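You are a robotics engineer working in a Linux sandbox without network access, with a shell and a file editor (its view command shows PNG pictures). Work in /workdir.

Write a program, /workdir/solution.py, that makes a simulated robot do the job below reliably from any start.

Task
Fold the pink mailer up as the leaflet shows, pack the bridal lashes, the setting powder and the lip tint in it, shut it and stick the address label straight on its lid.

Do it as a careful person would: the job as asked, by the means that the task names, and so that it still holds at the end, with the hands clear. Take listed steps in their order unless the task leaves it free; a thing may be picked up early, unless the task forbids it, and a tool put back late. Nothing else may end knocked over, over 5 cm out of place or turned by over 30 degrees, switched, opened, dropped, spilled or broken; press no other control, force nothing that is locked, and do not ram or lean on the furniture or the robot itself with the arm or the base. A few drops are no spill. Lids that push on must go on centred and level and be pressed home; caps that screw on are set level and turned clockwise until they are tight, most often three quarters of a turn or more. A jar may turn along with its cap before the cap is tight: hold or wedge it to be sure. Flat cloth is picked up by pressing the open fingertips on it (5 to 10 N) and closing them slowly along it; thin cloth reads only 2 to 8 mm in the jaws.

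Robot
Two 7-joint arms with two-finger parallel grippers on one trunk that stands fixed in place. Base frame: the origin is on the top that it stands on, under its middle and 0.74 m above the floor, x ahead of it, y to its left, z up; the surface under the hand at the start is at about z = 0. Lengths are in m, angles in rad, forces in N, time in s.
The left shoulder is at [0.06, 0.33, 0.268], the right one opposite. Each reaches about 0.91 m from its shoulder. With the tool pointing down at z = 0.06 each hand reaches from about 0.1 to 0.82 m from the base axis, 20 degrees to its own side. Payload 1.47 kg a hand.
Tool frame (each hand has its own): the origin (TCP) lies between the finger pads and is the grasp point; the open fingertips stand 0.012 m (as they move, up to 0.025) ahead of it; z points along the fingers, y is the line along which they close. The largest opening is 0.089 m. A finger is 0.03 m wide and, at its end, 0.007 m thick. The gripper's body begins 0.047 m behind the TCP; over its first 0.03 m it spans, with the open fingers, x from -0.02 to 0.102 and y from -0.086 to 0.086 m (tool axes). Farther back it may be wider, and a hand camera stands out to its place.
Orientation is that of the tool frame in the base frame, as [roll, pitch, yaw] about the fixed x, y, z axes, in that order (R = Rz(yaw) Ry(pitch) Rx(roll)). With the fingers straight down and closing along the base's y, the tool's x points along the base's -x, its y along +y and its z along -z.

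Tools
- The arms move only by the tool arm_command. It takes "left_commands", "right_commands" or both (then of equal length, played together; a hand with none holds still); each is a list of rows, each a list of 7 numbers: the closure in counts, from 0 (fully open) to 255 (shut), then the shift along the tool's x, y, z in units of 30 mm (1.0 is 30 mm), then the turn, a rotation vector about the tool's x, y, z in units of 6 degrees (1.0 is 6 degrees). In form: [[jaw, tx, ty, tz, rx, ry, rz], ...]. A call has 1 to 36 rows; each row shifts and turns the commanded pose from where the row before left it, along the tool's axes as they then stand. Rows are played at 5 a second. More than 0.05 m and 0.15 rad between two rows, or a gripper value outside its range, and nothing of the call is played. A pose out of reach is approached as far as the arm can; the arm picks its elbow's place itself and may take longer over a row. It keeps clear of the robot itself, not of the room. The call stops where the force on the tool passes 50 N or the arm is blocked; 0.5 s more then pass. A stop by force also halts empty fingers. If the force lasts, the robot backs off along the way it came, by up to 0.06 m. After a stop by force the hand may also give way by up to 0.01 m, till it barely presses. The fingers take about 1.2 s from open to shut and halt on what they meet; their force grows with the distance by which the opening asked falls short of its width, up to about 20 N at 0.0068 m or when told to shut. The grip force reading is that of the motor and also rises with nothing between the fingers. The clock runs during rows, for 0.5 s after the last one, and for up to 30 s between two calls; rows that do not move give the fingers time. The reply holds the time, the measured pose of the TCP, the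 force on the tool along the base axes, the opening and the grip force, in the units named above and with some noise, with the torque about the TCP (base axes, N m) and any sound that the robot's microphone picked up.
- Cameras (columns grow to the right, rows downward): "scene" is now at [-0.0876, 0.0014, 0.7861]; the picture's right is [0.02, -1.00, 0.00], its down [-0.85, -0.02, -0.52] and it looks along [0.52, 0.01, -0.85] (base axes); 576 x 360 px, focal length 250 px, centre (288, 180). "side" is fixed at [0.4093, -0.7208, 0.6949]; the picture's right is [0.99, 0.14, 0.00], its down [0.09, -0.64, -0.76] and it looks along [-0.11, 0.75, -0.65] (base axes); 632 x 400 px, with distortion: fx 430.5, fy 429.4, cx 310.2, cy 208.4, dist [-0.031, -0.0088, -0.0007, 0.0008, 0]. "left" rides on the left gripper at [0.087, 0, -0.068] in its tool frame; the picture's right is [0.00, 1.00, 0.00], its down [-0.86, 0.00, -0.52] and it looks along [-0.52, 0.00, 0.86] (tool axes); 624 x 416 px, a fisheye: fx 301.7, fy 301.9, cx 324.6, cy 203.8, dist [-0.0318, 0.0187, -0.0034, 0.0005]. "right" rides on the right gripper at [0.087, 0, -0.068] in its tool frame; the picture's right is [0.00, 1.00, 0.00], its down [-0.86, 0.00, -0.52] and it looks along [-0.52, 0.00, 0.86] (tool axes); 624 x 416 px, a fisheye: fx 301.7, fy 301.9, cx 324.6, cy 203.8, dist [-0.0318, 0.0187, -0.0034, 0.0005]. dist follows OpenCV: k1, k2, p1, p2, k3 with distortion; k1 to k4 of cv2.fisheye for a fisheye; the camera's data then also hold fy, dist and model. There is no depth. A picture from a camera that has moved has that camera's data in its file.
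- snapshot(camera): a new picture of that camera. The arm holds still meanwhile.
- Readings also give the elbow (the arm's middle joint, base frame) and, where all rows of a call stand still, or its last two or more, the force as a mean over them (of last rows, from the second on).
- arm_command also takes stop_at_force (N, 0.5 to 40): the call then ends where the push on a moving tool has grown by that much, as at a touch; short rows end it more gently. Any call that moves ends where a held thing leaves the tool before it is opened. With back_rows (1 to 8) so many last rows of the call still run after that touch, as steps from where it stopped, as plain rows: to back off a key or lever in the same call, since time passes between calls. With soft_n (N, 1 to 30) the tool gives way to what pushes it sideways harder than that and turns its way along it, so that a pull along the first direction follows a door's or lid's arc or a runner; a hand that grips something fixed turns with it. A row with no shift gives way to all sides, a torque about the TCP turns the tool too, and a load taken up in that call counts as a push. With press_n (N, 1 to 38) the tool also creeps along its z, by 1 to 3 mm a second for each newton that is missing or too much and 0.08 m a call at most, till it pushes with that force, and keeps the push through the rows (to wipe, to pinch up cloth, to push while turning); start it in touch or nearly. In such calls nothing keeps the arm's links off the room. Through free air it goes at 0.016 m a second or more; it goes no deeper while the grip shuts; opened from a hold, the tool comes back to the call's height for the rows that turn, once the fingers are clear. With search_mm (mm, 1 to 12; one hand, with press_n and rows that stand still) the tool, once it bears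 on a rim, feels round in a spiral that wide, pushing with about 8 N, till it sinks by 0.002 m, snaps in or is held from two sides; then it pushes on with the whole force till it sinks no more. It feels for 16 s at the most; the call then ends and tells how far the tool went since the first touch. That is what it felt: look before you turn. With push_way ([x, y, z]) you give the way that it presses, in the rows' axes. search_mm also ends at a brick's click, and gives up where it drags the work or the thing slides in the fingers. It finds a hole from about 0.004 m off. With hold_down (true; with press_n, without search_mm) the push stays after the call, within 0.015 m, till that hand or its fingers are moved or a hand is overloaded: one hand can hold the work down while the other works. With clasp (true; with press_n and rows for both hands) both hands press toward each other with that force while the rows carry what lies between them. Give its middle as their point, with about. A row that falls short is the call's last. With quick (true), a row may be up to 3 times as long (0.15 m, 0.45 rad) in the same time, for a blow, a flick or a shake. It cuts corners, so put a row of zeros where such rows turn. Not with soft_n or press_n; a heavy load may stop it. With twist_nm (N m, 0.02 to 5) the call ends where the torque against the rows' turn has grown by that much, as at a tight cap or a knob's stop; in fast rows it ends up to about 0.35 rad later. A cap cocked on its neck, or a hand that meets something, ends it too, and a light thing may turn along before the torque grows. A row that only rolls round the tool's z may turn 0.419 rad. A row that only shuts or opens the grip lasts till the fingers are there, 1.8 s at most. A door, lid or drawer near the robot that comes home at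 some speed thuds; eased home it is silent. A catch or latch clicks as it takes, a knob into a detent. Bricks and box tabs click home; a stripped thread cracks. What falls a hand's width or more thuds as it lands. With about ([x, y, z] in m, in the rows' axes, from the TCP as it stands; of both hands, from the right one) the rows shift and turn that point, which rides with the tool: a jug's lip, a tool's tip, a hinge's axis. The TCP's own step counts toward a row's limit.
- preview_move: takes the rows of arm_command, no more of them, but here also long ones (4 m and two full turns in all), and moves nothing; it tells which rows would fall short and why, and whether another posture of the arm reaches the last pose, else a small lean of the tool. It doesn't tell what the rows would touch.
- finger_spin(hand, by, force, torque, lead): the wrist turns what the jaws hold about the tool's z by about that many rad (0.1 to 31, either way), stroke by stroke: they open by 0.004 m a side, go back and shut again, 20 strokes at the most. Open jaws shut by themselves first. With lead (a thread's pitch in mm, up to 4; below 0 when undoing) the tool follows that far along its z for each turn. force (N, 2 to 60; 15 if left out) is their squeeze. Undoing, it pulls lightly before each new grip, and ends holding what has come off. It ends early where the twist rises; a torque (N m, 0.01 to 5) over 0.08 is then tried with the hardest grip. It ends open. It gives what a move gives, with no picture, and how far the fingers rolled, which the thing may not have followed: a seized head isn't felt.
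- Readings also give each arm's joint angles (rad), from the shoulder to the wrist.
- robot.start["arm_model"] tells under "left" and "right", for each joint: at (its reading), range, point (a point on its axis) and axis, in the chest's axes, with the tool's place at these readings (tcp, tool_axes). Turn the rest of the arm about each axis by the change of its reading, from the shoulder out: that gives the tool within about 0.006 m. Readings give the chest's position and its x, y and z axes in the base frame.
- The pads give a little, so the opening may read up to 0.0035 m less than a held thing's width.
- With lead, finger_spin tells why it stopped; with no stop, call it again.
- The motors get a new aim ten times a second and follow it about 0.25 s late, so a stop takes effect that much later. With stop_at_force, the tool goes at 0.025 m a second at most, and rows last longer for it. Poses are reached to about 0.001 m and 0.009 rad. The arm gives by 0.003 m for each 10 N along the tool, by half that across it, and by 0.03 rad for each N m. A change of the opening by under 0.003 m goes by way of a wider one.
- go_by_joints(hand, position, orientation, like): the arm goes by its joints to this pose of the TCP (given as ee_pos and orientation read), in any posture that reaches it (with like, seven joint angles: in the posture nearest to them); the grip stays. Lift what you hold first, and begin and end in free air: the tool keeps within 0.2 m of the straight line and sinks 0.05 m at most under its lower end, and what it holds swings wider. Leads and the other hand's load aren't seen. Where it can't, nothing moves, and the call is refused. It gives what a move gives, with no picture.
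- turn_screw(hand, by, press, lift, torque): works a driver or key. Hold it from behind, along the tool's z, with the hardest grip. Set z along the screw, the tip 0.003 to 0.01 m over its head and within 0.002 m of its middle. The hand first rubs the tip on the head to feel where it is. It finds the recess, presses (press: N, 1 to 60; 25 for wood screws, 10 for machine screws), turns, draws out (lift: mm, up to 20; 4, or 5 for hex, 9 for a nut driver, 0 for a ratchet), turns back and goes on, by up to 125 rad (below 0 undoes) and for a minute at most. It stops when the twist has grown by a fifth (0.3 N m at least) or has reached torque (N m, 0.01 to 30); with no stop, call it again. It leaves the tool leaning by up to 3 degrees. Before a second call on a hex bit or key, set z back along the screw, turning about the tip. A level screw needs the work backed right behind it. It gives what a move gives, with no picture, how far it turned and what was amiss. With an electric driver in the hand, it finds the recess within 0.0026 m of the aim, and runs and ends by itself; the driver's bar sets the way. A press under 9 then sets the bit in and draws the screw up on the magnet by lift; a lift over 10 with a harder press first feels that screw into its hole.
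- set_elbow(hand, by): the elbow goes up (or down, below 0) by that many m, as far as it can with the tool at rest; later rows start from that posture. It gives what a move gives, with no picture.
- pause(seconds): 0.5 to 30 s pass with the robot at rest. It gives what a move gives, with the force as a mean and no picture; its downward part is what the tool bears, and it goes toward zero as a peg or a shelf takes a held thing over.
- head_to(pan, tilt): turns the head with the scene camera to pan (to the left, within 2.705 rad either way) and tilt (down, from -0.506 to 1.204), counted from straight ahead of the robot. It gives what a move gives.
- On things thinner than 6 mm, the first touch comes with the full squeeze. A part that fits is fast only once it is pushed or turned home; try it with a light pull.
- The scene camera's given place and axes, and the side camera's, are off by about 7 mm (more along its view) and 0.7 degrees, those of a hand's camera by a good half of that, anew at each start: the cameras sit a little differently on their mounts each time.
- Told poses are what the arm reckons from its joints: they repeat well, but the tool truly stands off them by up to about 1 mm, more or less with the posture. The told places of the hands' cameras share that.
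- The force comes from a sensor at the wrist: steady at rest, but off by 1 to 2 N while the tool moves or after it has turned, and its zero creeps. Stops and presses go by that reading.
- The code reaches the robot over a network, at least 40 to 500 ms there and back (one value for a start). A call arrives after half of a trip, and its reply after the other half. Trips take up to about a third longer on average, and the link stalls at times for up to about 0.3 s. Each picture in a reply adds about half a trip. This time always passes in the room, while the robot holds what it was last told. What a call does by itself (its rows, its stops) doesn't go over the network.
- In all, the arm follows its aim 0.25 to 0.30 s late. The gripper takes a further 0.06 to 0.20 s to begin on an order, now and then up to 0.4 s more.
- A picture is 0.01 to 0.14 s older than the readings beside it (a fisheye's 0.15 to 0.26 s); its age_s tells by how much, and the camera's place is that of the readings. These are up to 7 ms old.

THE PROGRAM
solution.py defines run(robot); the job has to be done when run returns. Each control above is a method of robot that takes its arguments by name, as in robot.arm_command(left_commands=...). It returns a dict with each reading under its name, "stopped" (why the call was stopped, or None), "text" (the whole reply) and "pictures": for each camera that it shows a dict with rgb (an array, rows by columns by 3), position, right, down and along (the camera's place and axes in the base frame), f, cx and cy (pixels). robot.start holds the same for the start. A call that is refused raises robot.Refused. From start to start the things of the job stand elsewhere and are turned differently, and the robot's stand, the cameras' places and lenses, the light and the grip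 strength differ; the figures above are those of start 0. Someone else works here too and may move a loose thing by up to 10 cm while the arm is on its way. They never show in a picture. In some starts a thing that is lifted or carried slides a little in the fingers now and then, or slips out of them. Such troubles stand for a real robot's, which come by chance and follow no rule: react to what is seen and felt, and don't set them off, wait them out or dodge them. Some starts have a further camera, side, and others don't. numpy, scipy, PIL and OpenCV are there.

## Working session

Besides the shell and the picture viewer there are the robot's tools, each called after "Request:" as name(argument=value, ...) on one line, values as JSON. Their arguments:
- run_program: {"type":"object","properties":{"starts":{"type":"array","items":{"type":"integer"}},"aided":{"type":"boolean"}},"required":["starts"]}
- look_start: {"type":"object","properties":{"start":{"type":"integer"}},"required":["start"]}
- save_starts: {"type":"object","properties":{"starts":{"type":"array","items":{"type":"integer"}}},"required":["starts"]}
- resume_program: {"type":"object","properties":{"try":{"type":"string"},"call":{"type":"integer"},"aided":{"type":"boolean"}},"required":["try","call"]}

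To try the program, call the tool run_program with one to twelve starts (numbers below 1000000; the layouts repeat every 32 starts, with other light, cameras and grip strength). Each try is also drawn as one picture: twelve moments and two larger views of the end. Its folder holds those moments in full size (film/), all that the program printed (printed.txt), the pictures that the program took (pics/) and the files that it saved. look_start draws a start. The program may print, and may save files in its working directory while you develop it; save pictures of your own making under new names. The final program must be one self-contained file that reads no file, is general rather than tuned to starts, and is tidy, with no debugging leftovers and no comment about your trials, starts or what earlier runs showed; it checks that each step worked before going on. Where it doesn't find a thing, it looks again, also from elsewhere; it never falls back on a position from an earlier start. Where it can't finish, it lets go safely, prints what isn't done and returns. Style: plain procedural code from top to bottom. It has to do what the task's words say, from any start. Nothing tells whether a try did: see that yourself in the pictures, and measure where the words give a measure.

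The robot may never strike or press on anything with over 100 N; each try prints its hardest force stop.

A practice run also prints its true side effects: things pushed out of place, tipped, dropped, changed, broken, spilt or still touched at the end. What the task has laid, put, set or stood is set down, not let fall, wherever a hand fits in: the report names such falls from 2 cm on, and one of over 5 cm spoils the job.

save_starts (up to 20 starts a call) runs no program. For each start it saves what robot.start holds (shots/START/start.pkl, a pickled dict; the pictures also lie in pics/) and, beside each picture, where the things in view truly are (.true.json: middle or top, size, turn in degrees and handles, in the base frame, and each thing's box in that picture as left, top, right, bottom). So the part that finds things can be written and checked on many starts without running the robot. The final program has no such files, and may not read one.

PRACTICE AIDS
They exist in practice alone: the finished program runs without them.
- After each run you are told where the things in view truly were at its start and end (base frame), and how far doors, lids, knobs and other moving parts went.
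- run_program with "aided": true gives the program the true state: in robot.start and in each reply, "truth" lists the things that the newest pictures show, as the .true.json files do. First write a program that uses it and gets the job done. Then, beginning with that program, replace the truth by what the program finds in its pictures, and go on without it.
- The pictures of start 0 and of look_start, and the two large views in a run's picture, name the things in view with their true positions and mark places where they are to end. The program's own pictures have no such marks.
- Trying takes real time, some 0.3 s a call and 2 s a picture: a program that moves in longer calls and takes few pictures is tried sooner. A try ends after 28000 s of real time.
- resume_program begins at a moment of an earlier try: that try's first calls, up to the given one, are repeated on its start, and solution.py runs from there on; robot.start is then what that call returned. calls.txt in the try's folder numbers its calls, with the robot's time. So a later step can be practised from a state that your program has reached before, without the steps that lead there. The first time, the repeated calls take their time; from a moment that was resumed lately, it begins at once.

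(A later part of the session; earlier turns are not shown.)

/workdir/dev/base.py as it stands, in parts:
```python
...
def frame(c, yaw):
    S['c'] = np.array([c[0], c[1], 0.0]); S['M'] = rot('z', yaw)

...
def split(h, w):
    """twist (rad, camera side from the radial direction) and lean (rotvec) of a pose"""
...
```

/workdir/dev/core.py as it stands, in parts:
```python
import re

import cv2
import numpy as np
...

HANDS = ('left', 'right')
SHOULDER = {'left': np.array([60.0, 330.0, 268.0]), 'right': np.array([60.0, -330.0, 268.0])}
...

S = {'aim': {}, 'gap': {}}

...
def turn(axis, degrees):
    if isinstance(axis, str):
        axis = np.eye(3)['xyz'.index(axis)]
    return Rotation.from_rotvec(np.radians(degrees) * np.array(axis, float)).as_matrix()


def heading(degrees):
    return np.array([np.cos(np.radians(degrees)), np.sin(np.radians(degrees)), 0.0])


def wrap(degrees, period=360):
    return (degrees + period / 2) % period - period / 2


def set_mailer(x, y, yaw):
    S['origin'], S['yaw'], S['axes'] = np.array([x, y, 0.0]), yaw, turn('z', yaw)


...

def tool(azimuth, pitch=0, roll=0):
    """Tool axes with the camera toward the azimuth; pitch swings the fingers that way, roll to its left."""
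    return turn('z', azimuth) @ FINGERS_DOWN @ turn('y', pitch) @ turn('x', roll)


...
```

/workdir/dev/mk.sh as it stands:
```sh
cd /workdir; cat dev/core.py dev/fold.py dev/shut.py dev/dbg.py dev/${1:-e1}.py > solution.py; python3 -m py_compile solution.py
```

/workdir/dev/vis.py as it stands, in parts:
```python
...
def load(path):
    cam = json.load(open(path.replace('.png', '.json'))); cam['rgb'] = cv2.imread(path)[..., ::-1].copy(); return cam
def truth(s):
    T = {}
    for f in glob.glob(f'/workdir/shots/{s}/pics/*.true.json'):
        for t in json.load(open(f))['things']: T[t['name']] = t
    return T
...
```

View /workdir/tmp/o.png

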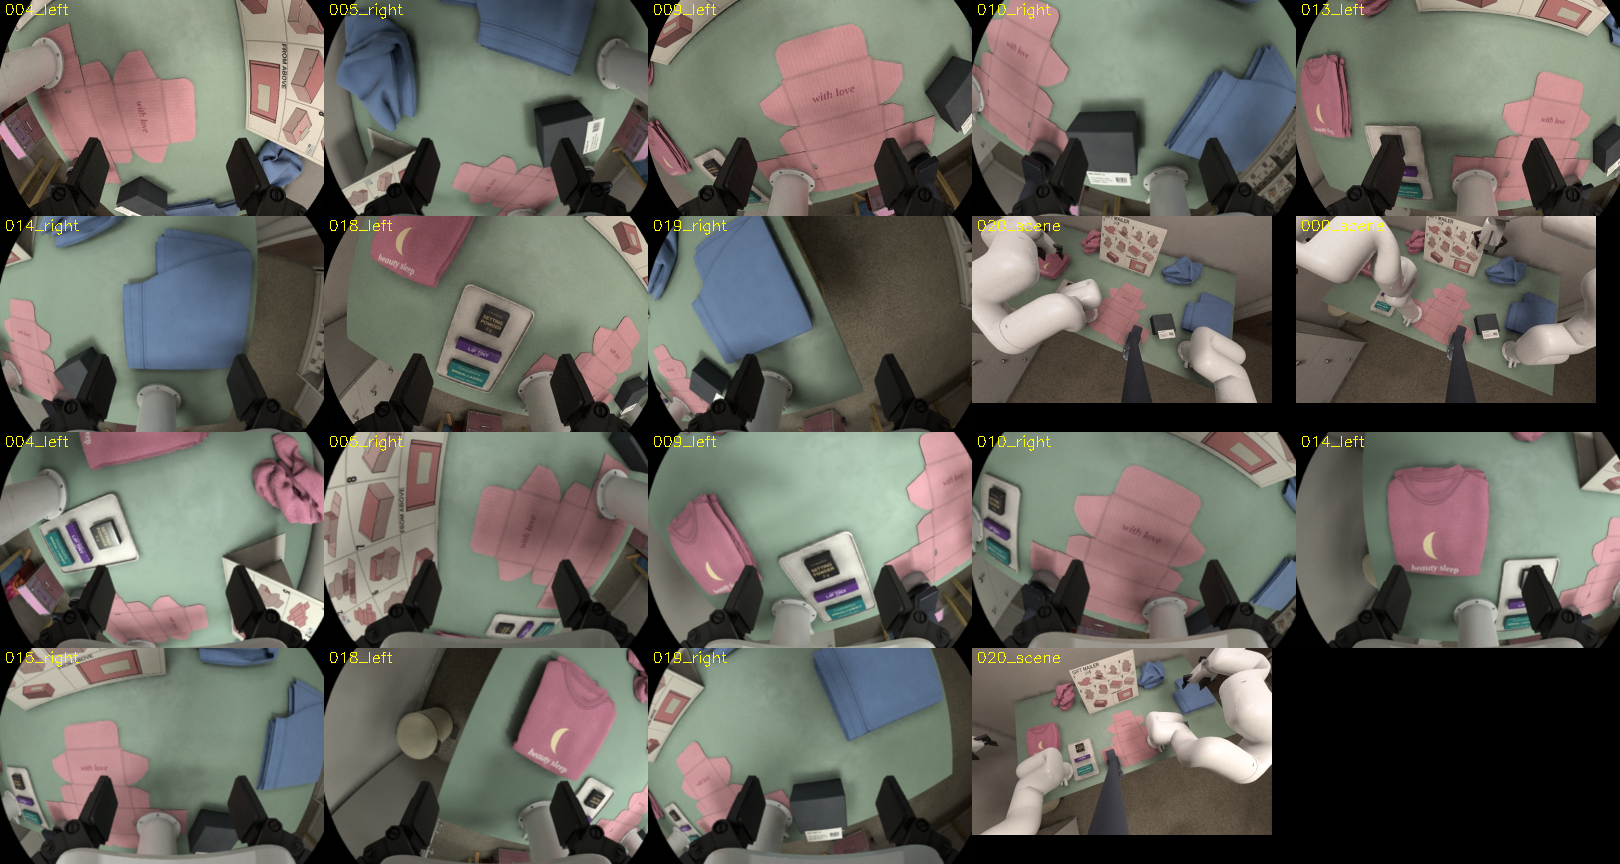

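```bash
cd /workdir && mkdir -p old && cp dev/*.py old/ && python3 - <<'E'
s=open('dev/core.py').read()
a=s.index("def set_mailer"); b=s.index("def tool(")
s=s[:a]+'''def mailer_axes():
    return turn('z', M['yaw'])


def to_base(points):
    return np.asarray(points, float) @ mailer_axes().T + (M['x'], M['y'], 0)


def to_mailer(points):
    return (np.asarray(points, float) - (M['x'], M['y'], 0)) @ mailer_axes()


def hand_on(side):
    """The hand on the mailer's right (+1) or left (-1)."""
    return 'left' if side * heading(M['yaw'])[1] > 0 else 'right'


'''+s[b:]
s=s.replace("S['axes']","mailer_axes()")
s=s.replace("    return Rotation.from_rotvec(np.radians(degrees) * np.array(axis, float)).as_matrix()","    return cv2.Rodrigues(np.radians(degrees) * np.array(axis, float))[0]")
s=s.replace("S = {'aim': {}, 'gap': {}}","S = {'aim': {}, 'gap': {}, 'table': {}, 'things': {}}\nM = defaultdict(float)").replace("import re\n","import re\nfrom collections import defaultdict\n")
open('dev/core.py','w').write(s)
E
cat > dev/see.py <<'E'

# ---------------------------------------------------------------- the mailer's shape

def panel(parent, hinge, axis, corners, mirror=False):
    """A panel of the flat blank: the panel it hangs on, its crease, and its outline on three layers of the card."""
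    corners = np.array(corners + [(-x, y) for x, y in corners[::-1]] * mirror, float)
    edge = np.vstack([np.linspace(a, b, int(np.linalg.norm(b - a) // 28) + 1, endpoint=False)
                      for a, b in zip(corners, np.roll(corners, -1, 0))])
    return parent, np.r_[hinge, 1.5], np.r_[axis, 0], np.array([np.c_[edge, np.full(len(edge), z)] for z in (0.2, 1.5, 2.8)])


def blank():
    panels = {'base': panel(None, (0, 51.5), (-1, 0), [(93.3, -51.5), (93.3, 51.5)], True),
              'front': panel('base', (0, -51.5), (-1, 0), [(90, -51.5), (90, -120.3), (10, -120.3), (5, -112)], True),
              'back': panel('base', (0, 51.5), (1, 0), [(90, 51.5), (90, 120.4)], True),
              'lid': panel('back', (0, 120.4), (1, 0), [(82, 120.4), (82, 220.1)], True),
              'tuck': panel('lid', (0, 220.1), (1, 0), [(77, 220.1), (77, 262), (70.5, 275.5), (57, 282)], True)}
    for name, parent, corners in (('wing', 'lid', [(82, 122), (120, 141), (141, 165), (141, 192), (82, 212)]),
                                  ('front ear', 'front', [(90, -55.5), (135.5, -55.5), (135.5, -101), (111, -117), (90, -117)]),
                                  ('back ear', 'back', [(90, 55.5), (135.5, 55.5), (135.5, 101), (111, 117), (90, 117)]),
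                                  ('outer', 'base', [(93.3, -53), (162.3, -53), (162.3, 53), (93.3, 53)]),
                                  ('top', 'outer', [(162.3, -50), (169.3, -50), (169.3, 50), (162.3, 50)]),
                                  ('inner', 'top', [(169.3, -49.2), (236.4, -46.1), (236.4, 46.1), (169.3, 49.2)])):
        for side in SIDES:
            panels[name, side] = panel(parent if parent in panels else (parent, side), (side * corners[0][0], 0), (0, -side),
                                       [(side * x, y) for x, y in corners])
    return panels


PANELS = blank()


def folded(state):
    """Each panel's outline in the mailer's frame, with the creases bent as the state says."""
    frames, outlines = {None: (np.eye(3), np.zeros(3))}, {}
    for name, (parent, hinge, axis, outline) in PANELS.items():
        axes, origin = frames[parent]
        bent = axes @ turn(axis, state.get(name, 0))
        frames[name] = bent, origin + (axes - bent) @ hinge
        outlines[name] = outline @ bent.T + frames[name][1]
    return outlines


# ---------------------------------------------------------------- seeing

def view_of(camera, picture):
    """A picture with its redness and blueness against the table's green, its brightness, and how pink each pixel is."""
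    logs = np.log(cv2.GaussianBlur(picture['rgb'].astype(np.float32), (0, 0), 0.7) + 8)
    red, blue, light = logs[..., 0] - logs[..., 1], logs[..., 2] - logs[..., 1], logs[..., 1]
    if camera not in S['table']:
        greenish = (light > 4.3) & (red > -0.25) & (red < 0.06) & (blue < red - 0.02) & (red + blue < -0.1)
        counts, reds, blues = np.histogram2d(red[greenish], blue[greenish], 100, [(-0.4, 0.1)] * 2)
        peak = np.unravel_index(cv2.GaussianBlur(counts, (0, 0), 2).argmax(), counts.shape)
        S['table'][camera] = float(reds[peak[0]]), float(blues[peak[1]])
    red, blue = red - S['table'][camera][0], blue - S['table'][camera][1]
    pinkness = np.minimum(red / 0.44, (red + 2 * blue) / 0.74)
    ground = (light > 3.6) & ((pinkness < 0.14) | (blue < 0.02) & (red < 0.26))
    known = cv2.morphologyEx(np.uint8(ground | (pinkness > 0.7) & (logs[..., 0] > 3.7)), cv2.MORPH_OPEN, np.ones((2, 2)))
    known = cv2.morphologyEx(known, cv2.MORPH_CLOSE, np.ones((7, 7)))
    if camera in HANDS:
        known[int(picture['cy'] + 0.55 * picture['f']):] = 0
    return dict(picture, camera=camera, red=red, blue=blue, light=light, known=np.float32(known),
                pink=np.clip((pinkness - 0.25) / 0.5, 0, 1), green=(light > 3.6) & (np.hypot(red, blue) < 0.08))


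def project(view, points, state=M):
    """Pixels of points of the base frame. The state holds how far each camera sits off its told place."""
    error = np.array([state.get((view['camera'], k), 0) for k in range(6)])
    axes = np.array([view['right'], view['down'], view['along']]).T
    seen = (points - 1000 * np.array(view['position']) - axes @ error[:3]) @ (axes @ turn(error[3:], 0.2))
    if view.get('model') == 'fisheye':
        radius = np.hypot(seen[..., 0], seen[..., 1]) + 1e-9
        angle = np.arctan2(radius, seen[..., 2])
        scale = angle * np.polyval([*view['dist'][::-1], 1], angle ** 2) / radius
    else:
        scale = 1 / np.maximum(seen[..., 2], 1)
    return seen[..., :2] * scale[..., None] * (view['f'], view.get('fy', view['f'])) + (view['cx'], view['cy'])


def from_above(view, layer, centre, reach, cell):
    """A layer of a view as a square map of the level plane about a point: x along its columns, y along its rows."""
    steps = np.arange(-reach, reach + cell / 2, cell)
    pixels = project(view, np.stack(np.meshgrid(steps, steps, 0.0), -1)[:, :, 0] + centre).astype(np.float32)
    return cv2.remap(np.float32(layer), pixels, None, cv2.INTER_LINEAR)


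def silhouette(view, state):
    outlines = [layer for outline in folded(state).values() for layer in outline]
    pixels = project(view, np.vstack(outlines) @ turn('z', state['yaw']).T + (state['x'], state['y'], 0), state)
    image = np.zeros(2 * np.array(view['pink'].shape), np.uint8)
    for polygon in np.split(np.int32(np.clip(pixels, -2000, 2000) * 32 + 8.5), np.cumsum([len(o) for o in outlines])[:-1]):
        cv2.fillPoly(image, [polygon], 255, cv2.LINE_8, 4)
    return cv2.resize(image, None, fx=0.5, fy=0.5, interpolation=cv2.INTER_AREA) / np.float32(255)


def misfit(view, state, blur):
    wrong = (silhouette(view, state) - view['pink']) * view['known']
    return cv2.GaussianBlur(cv2.resize(wrong, None, fx=1 / blur, fy=1 / blur, interpolation=cv2.INTER_AREA), (0, 0), 1).ravel()


def fit(views, doubts, blurs=(16, 8, 4, 2)):
    """Adjusts the doubted entries of M, each with its likely error, till the mailer's outline matches the views."""
    keys, firmness = list(doubts), 1 / np.array(list(doubts.values()), float) ** 2
    prior = np.array([M[key] for key in keys])
    for blur in blurs:
        for _ in range(8):
            normal, pull = np.diag(firmness), firmness * (prior - [M[key] for key in keys])
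            for view in views:
                wrong = misfit(view, M, blur)
                slopes = np.zeros((len(keys), len(wrong)), np.float32)
                for k, key in enumerate(keys):
                    if key[0] not in S['table'] or key[0] == view['camera']:
                        more, less = (misfit(view, {**M, key: M[key] + step * blur}, blur) for step in (0.35, -0.35))
                        slopes[k] = (more - less) / (0.7 * blur)
                weighed = slopes * (blur ** 3 / 4 / (1 + 40 / blur * wrong ** 2))
                normal, pull = normal + weighed @ slopes.T, pull - weighed @ wrong
            change = np.clip(np.linalg.solve(normal, pull), -1.5 * blur, 1.5 * blur)
            for key, by in zip(keys, change):
                M[key] += by
            if abs(change).max() < 0.3 * blur:
                break


def find_blank(view):
    """Sets the flat blank's place from one wide view."""
    centre, cell = np.array([220.0, 0, 3]), 6
    evidence = from_above(view, (2 * view['pink'] - 1) * view['known'], centre, 600, cell)
    matches = []
    for yaw in range(-180, 180, 5):
        shape = np.zeros((105, 105), np.float32)
        for outline in folded({}).values():
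            cv2.fillPoly(shape, [np.int32((outline[0] @ turn('z', yaw).T)[:, :2] / cell + 52.5)], 1)
        _, score, _, corner = cv2.minMaxLoc(cv2.matchTemplate(evidence, 2 * shape - cv2.dilate(shape, np.ones((7, 7))), cv2.TM_CCORR))
        matches.append((score / shape.sum(), *(centre[:2] - 600 + cell * (np.array(corner) + 52)), yaw))
    score, M['x'], M['y'], M['yaw'] = max(matches)
    return score
E
sed -i "s/^HANDS = ('left', 'right')/HANDS = ('left', 'right')\nSIDES = (1, -1)/" dev/core.py
cat > dev/off.py <<'E'
import sys,glob,time; sys.path.insert(0,'/workdir/dev')
from vis import load, truth
for f in ('core','see'): exec(compile(open(f'/workdir/dev/{f}.py').read(), f, 'exec'))
np.set_printoptions(precision=1,suppress=True,linewidth=170)
def V(f): return view_of(f.split('_')[-1][:-4], load(f))
def overlay(views,out='/workdir/tmp/o.png',cols=3,sc=0.8):
    ims=[]
    for v in views:
        im=v['rgb'].copy(); im[v['known']==0]//=2
        s=np.uint8(silhouette(v,M)>0.5); im[(s-cv2.erode(s,np.ones((3,3))))>0]=(255,255,0)
        I=np.zeros((416,624,3),np.uint8); I[:im.shape[0],:im.shape[1]]=im[:416,:624]; ims.append(I)
    while len(ims)%cols: ims.append(ims[0]*0)
    cv2.imwrite(out,cv2.resize(np.vstack([np.hstack(ims[k:k+cols]) for k in range(0,len(ims),cols)])[...,::-1],None,fx=sc,fy=sc,interpolation=cv2.INTER_AREA))
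E
cat > tmp/v.py <<'E'
exec(open('/workdir/dev/off.py').read())
for s in range(32):
    M.clear(); S['table'].clear(); m=truth(s)['pink mailer']
    v=V(f'shots/{s}/pics/000_scene.png'); sc=find_blank(v)
    print(s,round(sc,2),np.array([M['x']-1000*m['centre'][0],M['y']-1000*m['centre'][1],wrap(M['yaw']-m['yaw'])]).round(),end=' | ')
print()
for s in (0,7,11,24):
    M.clear(); S['table'].clear(); m=truth(s)['pink mailer']
    vs=[V(f) for f in sorted(glob.glob(f'runs/079_start{s}/pics/*.png'))[-9:]]
    find_blank(vs[-1]); t=time.time(); vs=vs[:6]+vs[-1:]
    fit(vs,{'x':30,'y':30,'yaw':10,**{(c,k):(4 if k<3 else 2)*(1+(c=='scene')) for c in S['table'] for k in range(6)}})
    print(s,round(time.time()-t,1),np.array([M['x']-1000*m['centre'][0],M['y']-1000*m['centre'][1],wrap(M['yaw']-m['yaw'])]),*[np.array([M[c,k] for k in range(6)]) for c in S['table']],np.array(list(S['table'].values())).ravel()*100)
overlay(vs[:5]+vs[-1:])
E
python3 tmp/v.py
```

```text
0 1.14 [ 0. 16.  1.] | 1 1.13 [ 5. -7. -3.] | 2 1.06 [-6. -1. -3.] | 3 1.19 [0. 3. 1.] | 4 1.11 [ -3. -11.   2.] | 5 1.13 [-1. -1. -2.] | 6 1.03 [  5. -15.   1.] | 7 1.0 [-3. -6. -2.] | 8 0.19 [11. 15. -1.] | 9 1.03 [-2. 16. -1.] | 10 1.13 [-6. -4. -2.] | 11 0.95 [ 0.  6. -1.] | 12 1.18 [-7.  5.  0.] | 13 1.12 [ 2. -9.  0.] | 14 1.11 [-2. -1. -1.] | 15 1.1 [10.  2.  1.] | 16 1.1 [12.  3.  0.] | 17 1.21 [ 9. -1.  1.] | 18 0.94 [ 1. 10. -2.] | 19 1.1 [ 1. -8.  0.] | 20 1.06 [ 6. -2. -2.] | 21 1.16 [ 3. -4.  3.] | 22 1.18 [ 1. -4.  0.] | 23 1.03 [ 8.  3. -2.] | 24 1.04 [ 5. -3.  2.] | 25 1.12 [-5. -2. -1.] | 26 1.16 [15. 16. -1.] | 27 1.08 [1. 7. 2.] | 28 1.14 [ 0. 15.  1.] | 29 0.2 [ 3.  3. -3.] | 30 1.07 [-15.   6.   2.] | 31 0.31 [11. -5. -1.] | 
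0 1.9 [ 1.5  0.3 -0.1] [ 5.  -0.8 -6.4 -1.1 -0.4 -1.5] [ 3.1 -0.9 -6.4 -0.7  0.6 -1.1] [ 4.6 -1.8 -2.6 -0.7  3.7  0. ] [ -3.5 -18.   -5.  -17.   -5.  -18. ]
7 2.6 [0.6 0.6 0. ] [ 1.3 -0.2 11.5  0.8  1.2 -1.1] [-3.8 -2.7  0.2  0.6  0.  -0.5] [-0.8 -4.1 15.6  0.3 -1.9 -0.4] [ -8.  -14.  -11.5 -14.5  -7.  -15. ]
11 3.8 [-0.7  0.7  0.2] [-0.1 -0.1  4.  -0.5 -0.2  0.1] [-4.7  4.9 -1.  -4.5  1.7  0. ] [-0.5  0.9 -5.8 -0.6  0.4  3.8] [-13.  -15.5  -2.5  -9.5  -7.  -15. ]
24 1.4 [-0.2 -0.   0.2] [-1.2 -2.5 -2.4 -1.3  0.4  1.6] [ 1.9  0.6  0.  -0.2  2.  -0.1] [-4.2  2.3 -4.   0.1 -0.6  2.9] [-10.  -17.   -6.  -18.5  -8.  -18. ]
```

View /workdir/tmp/o.png

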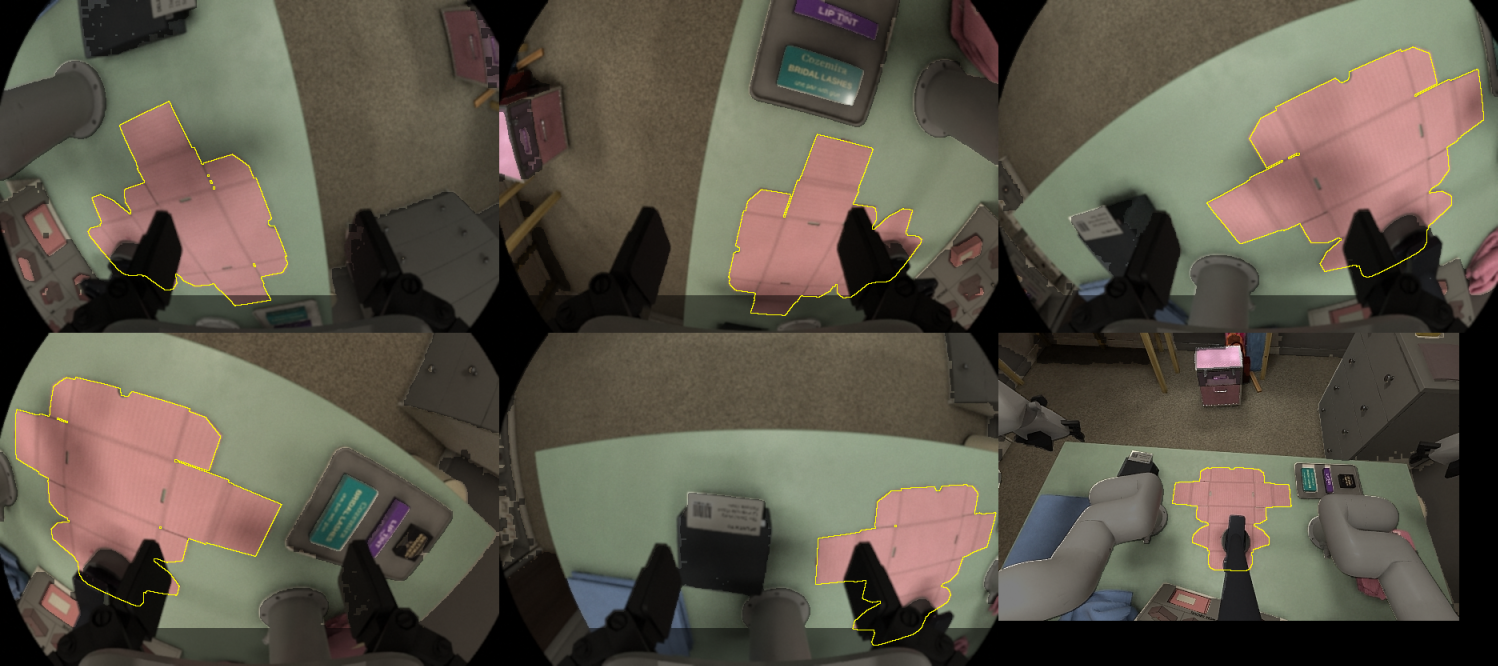

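```bash
cd /workdir && ls && ls dev old tmp && cat dev/mk.sh && cat dev/core.py
```

```text
__pycache__
dev
old
pics
runs
shots
solution.py
start0
tmp
dev:
arm.py
base.py
core.py
dbg.py
dry.py
e1.py
e2.py
e3.py
fold.py
mk.sh
off.py
see.py
shut.py
vis.py

old:
arm.py
base.py
core.py
dbg.py
dry.py
e1.py
e2.py
e3.py
fold.py
shut.py
vis.py

tmp:
a.png
b.png
c.py
d.py
grid.py
i.py
j.py
j2.py
m.py
m0.png
m1.png
mont.py
o.png
r.py
t.py
v.py
z.py
cd /workdir; cat dev/core.py dev/fold.py dev/shut.py dev/dbg.py dev/${1:-e1}.py > solution.py; python3 -m py_compile solution.py
import re
from collections import defaultdict

import cv2
import numpy as np
from scipy.spatial.transform import Rotation

HANDS = ('left', 'right')
SIDES = (1, -1)
SHOULDER = {'left': np.array([60.0, 330.0, 268.0]), 'right': np.array([60.0, -330.0, 268.0])}
FINGERS_DOWN = np.diag([1.0, -1.0, -1.0])
UP = np.array([0.0, 0.0, 1.0])
OPEN = 88.8
TIP = (0, 0, 25)
HAND_BALLS = np.array([(0, 0, -70, 55), (-35, 0, -100, 32), (90, 0, -80, 35), (0, 0, -160, 45), (0, 0, -240, 60)], float)

S = {'aim': {}, 'gap': {}, 'table': {}, 'things': {}}
M = defaultdict(float)


class Failed(Exception):
    pass


# ---------------------------------------------------------------- geometry

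def turn(axis, degrees):
    if isinstance(axis, str):
        axis = np.eye(3)['xyz'.index(axis)]
    return cv2.Rodrigues(np.radians(degrees) * np.array(axis, float))[0]


def heading(degrees):
    return np.array([np.cos(np.radians(degrees)), np.sin(np.radians(degrees)), 0.0])


def wrap(degrees, period=360):
    return (degrees + period / 2) % period - period / 2


def mailer_axes():
    return turn('z', M['yaw'])


def to_base(points):
    return np.asarray(points, float) @ mailer_axes().T + (M['x'], M['y'], 0)


def to_mailer(points):
    return (np.asarray(points, float) - (M['x'], M['y'], 0)) @ mailer_axes()


def hand_on(side):
    """The hand on the mailer's right (+1) or left (-1)."""
    return 'left' if side * heading(M['yaw'])[1] > 0 else 'right'


def tool(azimuth, pitch=0, roll=0):
    """Tool axes with the camera toward the azimuth; pitch swings the fingers that way, roll to its left."""
    return turn('z', azimuth) @ FINGERS_DOWN @ turn('y', pitch) @ turn('x', roll)


def at(point, axes, spot=TIP):
    """The pose that puts a spot of the tool on a point of the mailer's frame."""
    axes = mailer_axes() @ axes
    return to_base(point) - axes @ np.array(spot, float), axes


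def ahead(gap):
    """How far the fingertips stand ahead of the TCP at an opening."""
    return np.sqrt(55 ** 2 - (gap / 2 - 9) ** 2) - 29.3


# ---------------------------------------------------------------- motion

def note(reply):
    S['reply'] = reply
    return reply


def pose(hand):
    reply = S['reply']
    return 1000 * np.array(reply[hand + '_ee_pos']), Rotation.from_euler('xyz', reply[hand + '_orientation']).as_matrix()


def force(hand):
    return np.array(S['reply'].get(hand + '_mean force', S['reply'][hand + '_force']))


def opening(hand):
    return 1000 * S['reply'][hand + '_opening']


def wait(seconds):
    note(S['robot'].pause(seconds=seconds))


def line(start, end, step=45.0, swing=0.14):
    shift = end[0] - start[0]
    spin = Rotation.from_matrix(start[1].T @ end[1]).as_rotvec()
    count = max(1, int(np.ceil(max(np.linalg.norm(shift) / step, np.linalg.norm(spin) / swing) - 1e-6)))
    return [(start[0] + shift * k / count, start[1] @ Rotation.from_rotvec(spin * k / count).as_matrix(), *end[2:])
            for k in range(1, count + 1)]


def play(ways, step=45.0, **options):
    """Moves the hands through their waypoints (position, axes[, opening]). Tells whether they got through."""
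    paths = {}
    for hand, way in ways.items():
        paths[hand], gap = [], S['gap'][hand]
        for start, end in zip([S['aim'][hand]] + way, way):
            gap = end[2] if len(end) > 2 else gap
            paths[hand] += line(start, (*end[:2], gap), step)
    first, length = 0, max(len(path) for path in paths.values())
    while first < length:
        commands = {}
        for hand, path in paths.items():
            rows = commands[hand + '_commands'] = []
            for k in range(first, min(length, first + 36)):
                position, axes, S['gap'][hand] = path[min(k, len(path) - 1)]
                before, frame = S['aim'][hand]
                rows.append([float(np.clip(255 * (1 - S['gap'][hand] / OPEN), 0, 255))]
                            + (frame.T @ (position - before) / 30).tolist()
                            + (Rotation.from_matrix(frame.T @ axes).as_rotvec(degrees=True) / 6).tolist())
                S['aim'][hand] = (position, axes)
        reply = note(S['robot'].arm_command(**commands, **options))
        parted = re.search(r'stopped in row (\d+).*left the tool', reply['text'])
        if reply['stopped'] or 'out of reach' in reply['text']:
            settle(*paths)
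            if not parted:
                return False
        elif 'press_n' in options:
            for hand in paths:
                S['aim'][hand] = shifted(pose(hand), -force(hand) / [2, 2, 3])
        first += int(parted.group(1)) if parted else 36
    return True


def move(ways, **options):
    if not play(ways, **options):
        raise Failed('a hand was stopped on its way')


def shifted(where, by):
    return where[0] + np.array(by, float), where[1]


def nudge(hand, by, **options):
    return play({hand: [shifted(S['aim'][hand], by)]}, **options)


def settle(*hands):
    """Takes the measured pose of hands in free air as their aim."""
    for hand in hands:
        S['aim'][hand] = pose(hand)


def twist_and_lean(hand, where):
    """Splits an attitude into a turn about the vertical, within the wrist's range, and a lean."""
    along = where[1][:, 2]
    axis = np.cross(-UP, along)
    lean = axis / (np.linalg.norm(axis) + 1e-12) * np.arccos(np.clip(-along[2], -1, 1))
    side = Rotation.from_rotvec(-lean).apply(where[1][:, 0])
    out = where[0] - 247 * along - SHOULDER[hand]
    radial = np.degrees(np.arctan2(out[1], out[0]))
    return radial + wrap(np.degrees(np.arctan2(side[1], side[0])) - radial), lean


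def clear_of(other, where):
    """The pose, shifted level as far as it takes to keep clear of the other hand."""
    balls = [p[0] + HAND_BALLS[:, :3] @ p[1].T for p in (where, other)]
    away = (balls[0][0] - balls[1][0]) * [1, 1, 0]
    away /= np.linalg.norm(away)
    for shift in range(0, 150, 5):
        gaps = np.linalg.norm(balls[0][:, None] + shift * away - balls[1], axis=2) - HAND_BALLS[:, 3] - HAND_BALLS[:, 3:]
        if gaps.min() > 25:
            break
    return (where[0] + shift * away, *where[1:])


def route(hand, goal, height, other=None):
    """Waypoints up to a height, across and down to the goal."""
    start = S['aim'][hand]
    (twist0, lean0), (twist1, lean1) = twist_and_lean(hand, start), twist_and_lean(hand, goal)
    begin, end = (np.r_[p[0][:2], max(height, p[0][2])] for p in (start, goal))
    way = line(start, (begin, start[1])) if begin[2] > start[0][2] + 0.1 else []
    swing = np.hypot(np.radians(twist1 - twist0), np.linalg.norm(lean1 - lean0))
    count = max(1, int(np.ceil(max(np.linalg.norm(end - begin) / 45, swing / 0.13))))
    for share in np.linspace(0, 1, count + 1)[1:]:
        lean = Rotation.from_rotvec(lean0 + (lean1 - lean0) * share).as_matrix()
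        way.append((begin + (end - begin) * share, lean @ tool(twist0 + (twist1 - twist0) * share), *goal[2:]))
        if other and share < 1:
            way[-1] = clear_of(other, way[-1])
    return way + [goal]


def travel(goals, height=130):
    idle = [S['aim'][hand] for hand in HANDS if hand not in goals]
    done = play({hand: route(hand, goal, height, *idle) for hand, goal in goals.items()})
    settle(*goals)
    if not done:
        raise Failed('an arm could not get to its place')


def straighten(hand):
    """Untwists an arm whose upper link has wound round on the way."""
    joints = S['reply'][hand + '_joint angles']
    if abs(joints[2]) > 0.6:
        position, axes = pose(hand)
        out = position - 247 * axes[:, 2] - SHOULDER[hand]
        radial = np.arctan2(out[1], out[0])
        like = [radial, -0.4, 0, joints[3], 0, 1, radial - np.radians(twist_and_lean(hand, (position, axes))[0])]
        note(S['robot'].go_by_joints(hand=hand, position=(position / 1000).tolist(), like=like,
                                     orientation=Rotation.from_matrix(axes).as_euler('xyz').tolist()))
        settle(hand)


def hold(hand, against=(0, 0, 0), push=33):
    """Presses the card down under the fingertips and keeps it so, leaning against the push to come."""
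    options = dict(press_n=push, hold_down=True, push_way=(S['aim'][hand][1].T @ -UP).tolist())
    play({hand: [shifted(S['aim'][hand], -6 * UP)] * 4}, **options)
    drag = (force(hand) - mailer_axes() @ np.array(against, float)) * [1, 1, 0]
    play({hand: [shifted(S['aim'][hand], drag / 2.5)] * 2}, **options)


def let_up(hand, by=20):
    play({hand: [shifted(pose(hand), UP * by)]})
    settle(hand)
```

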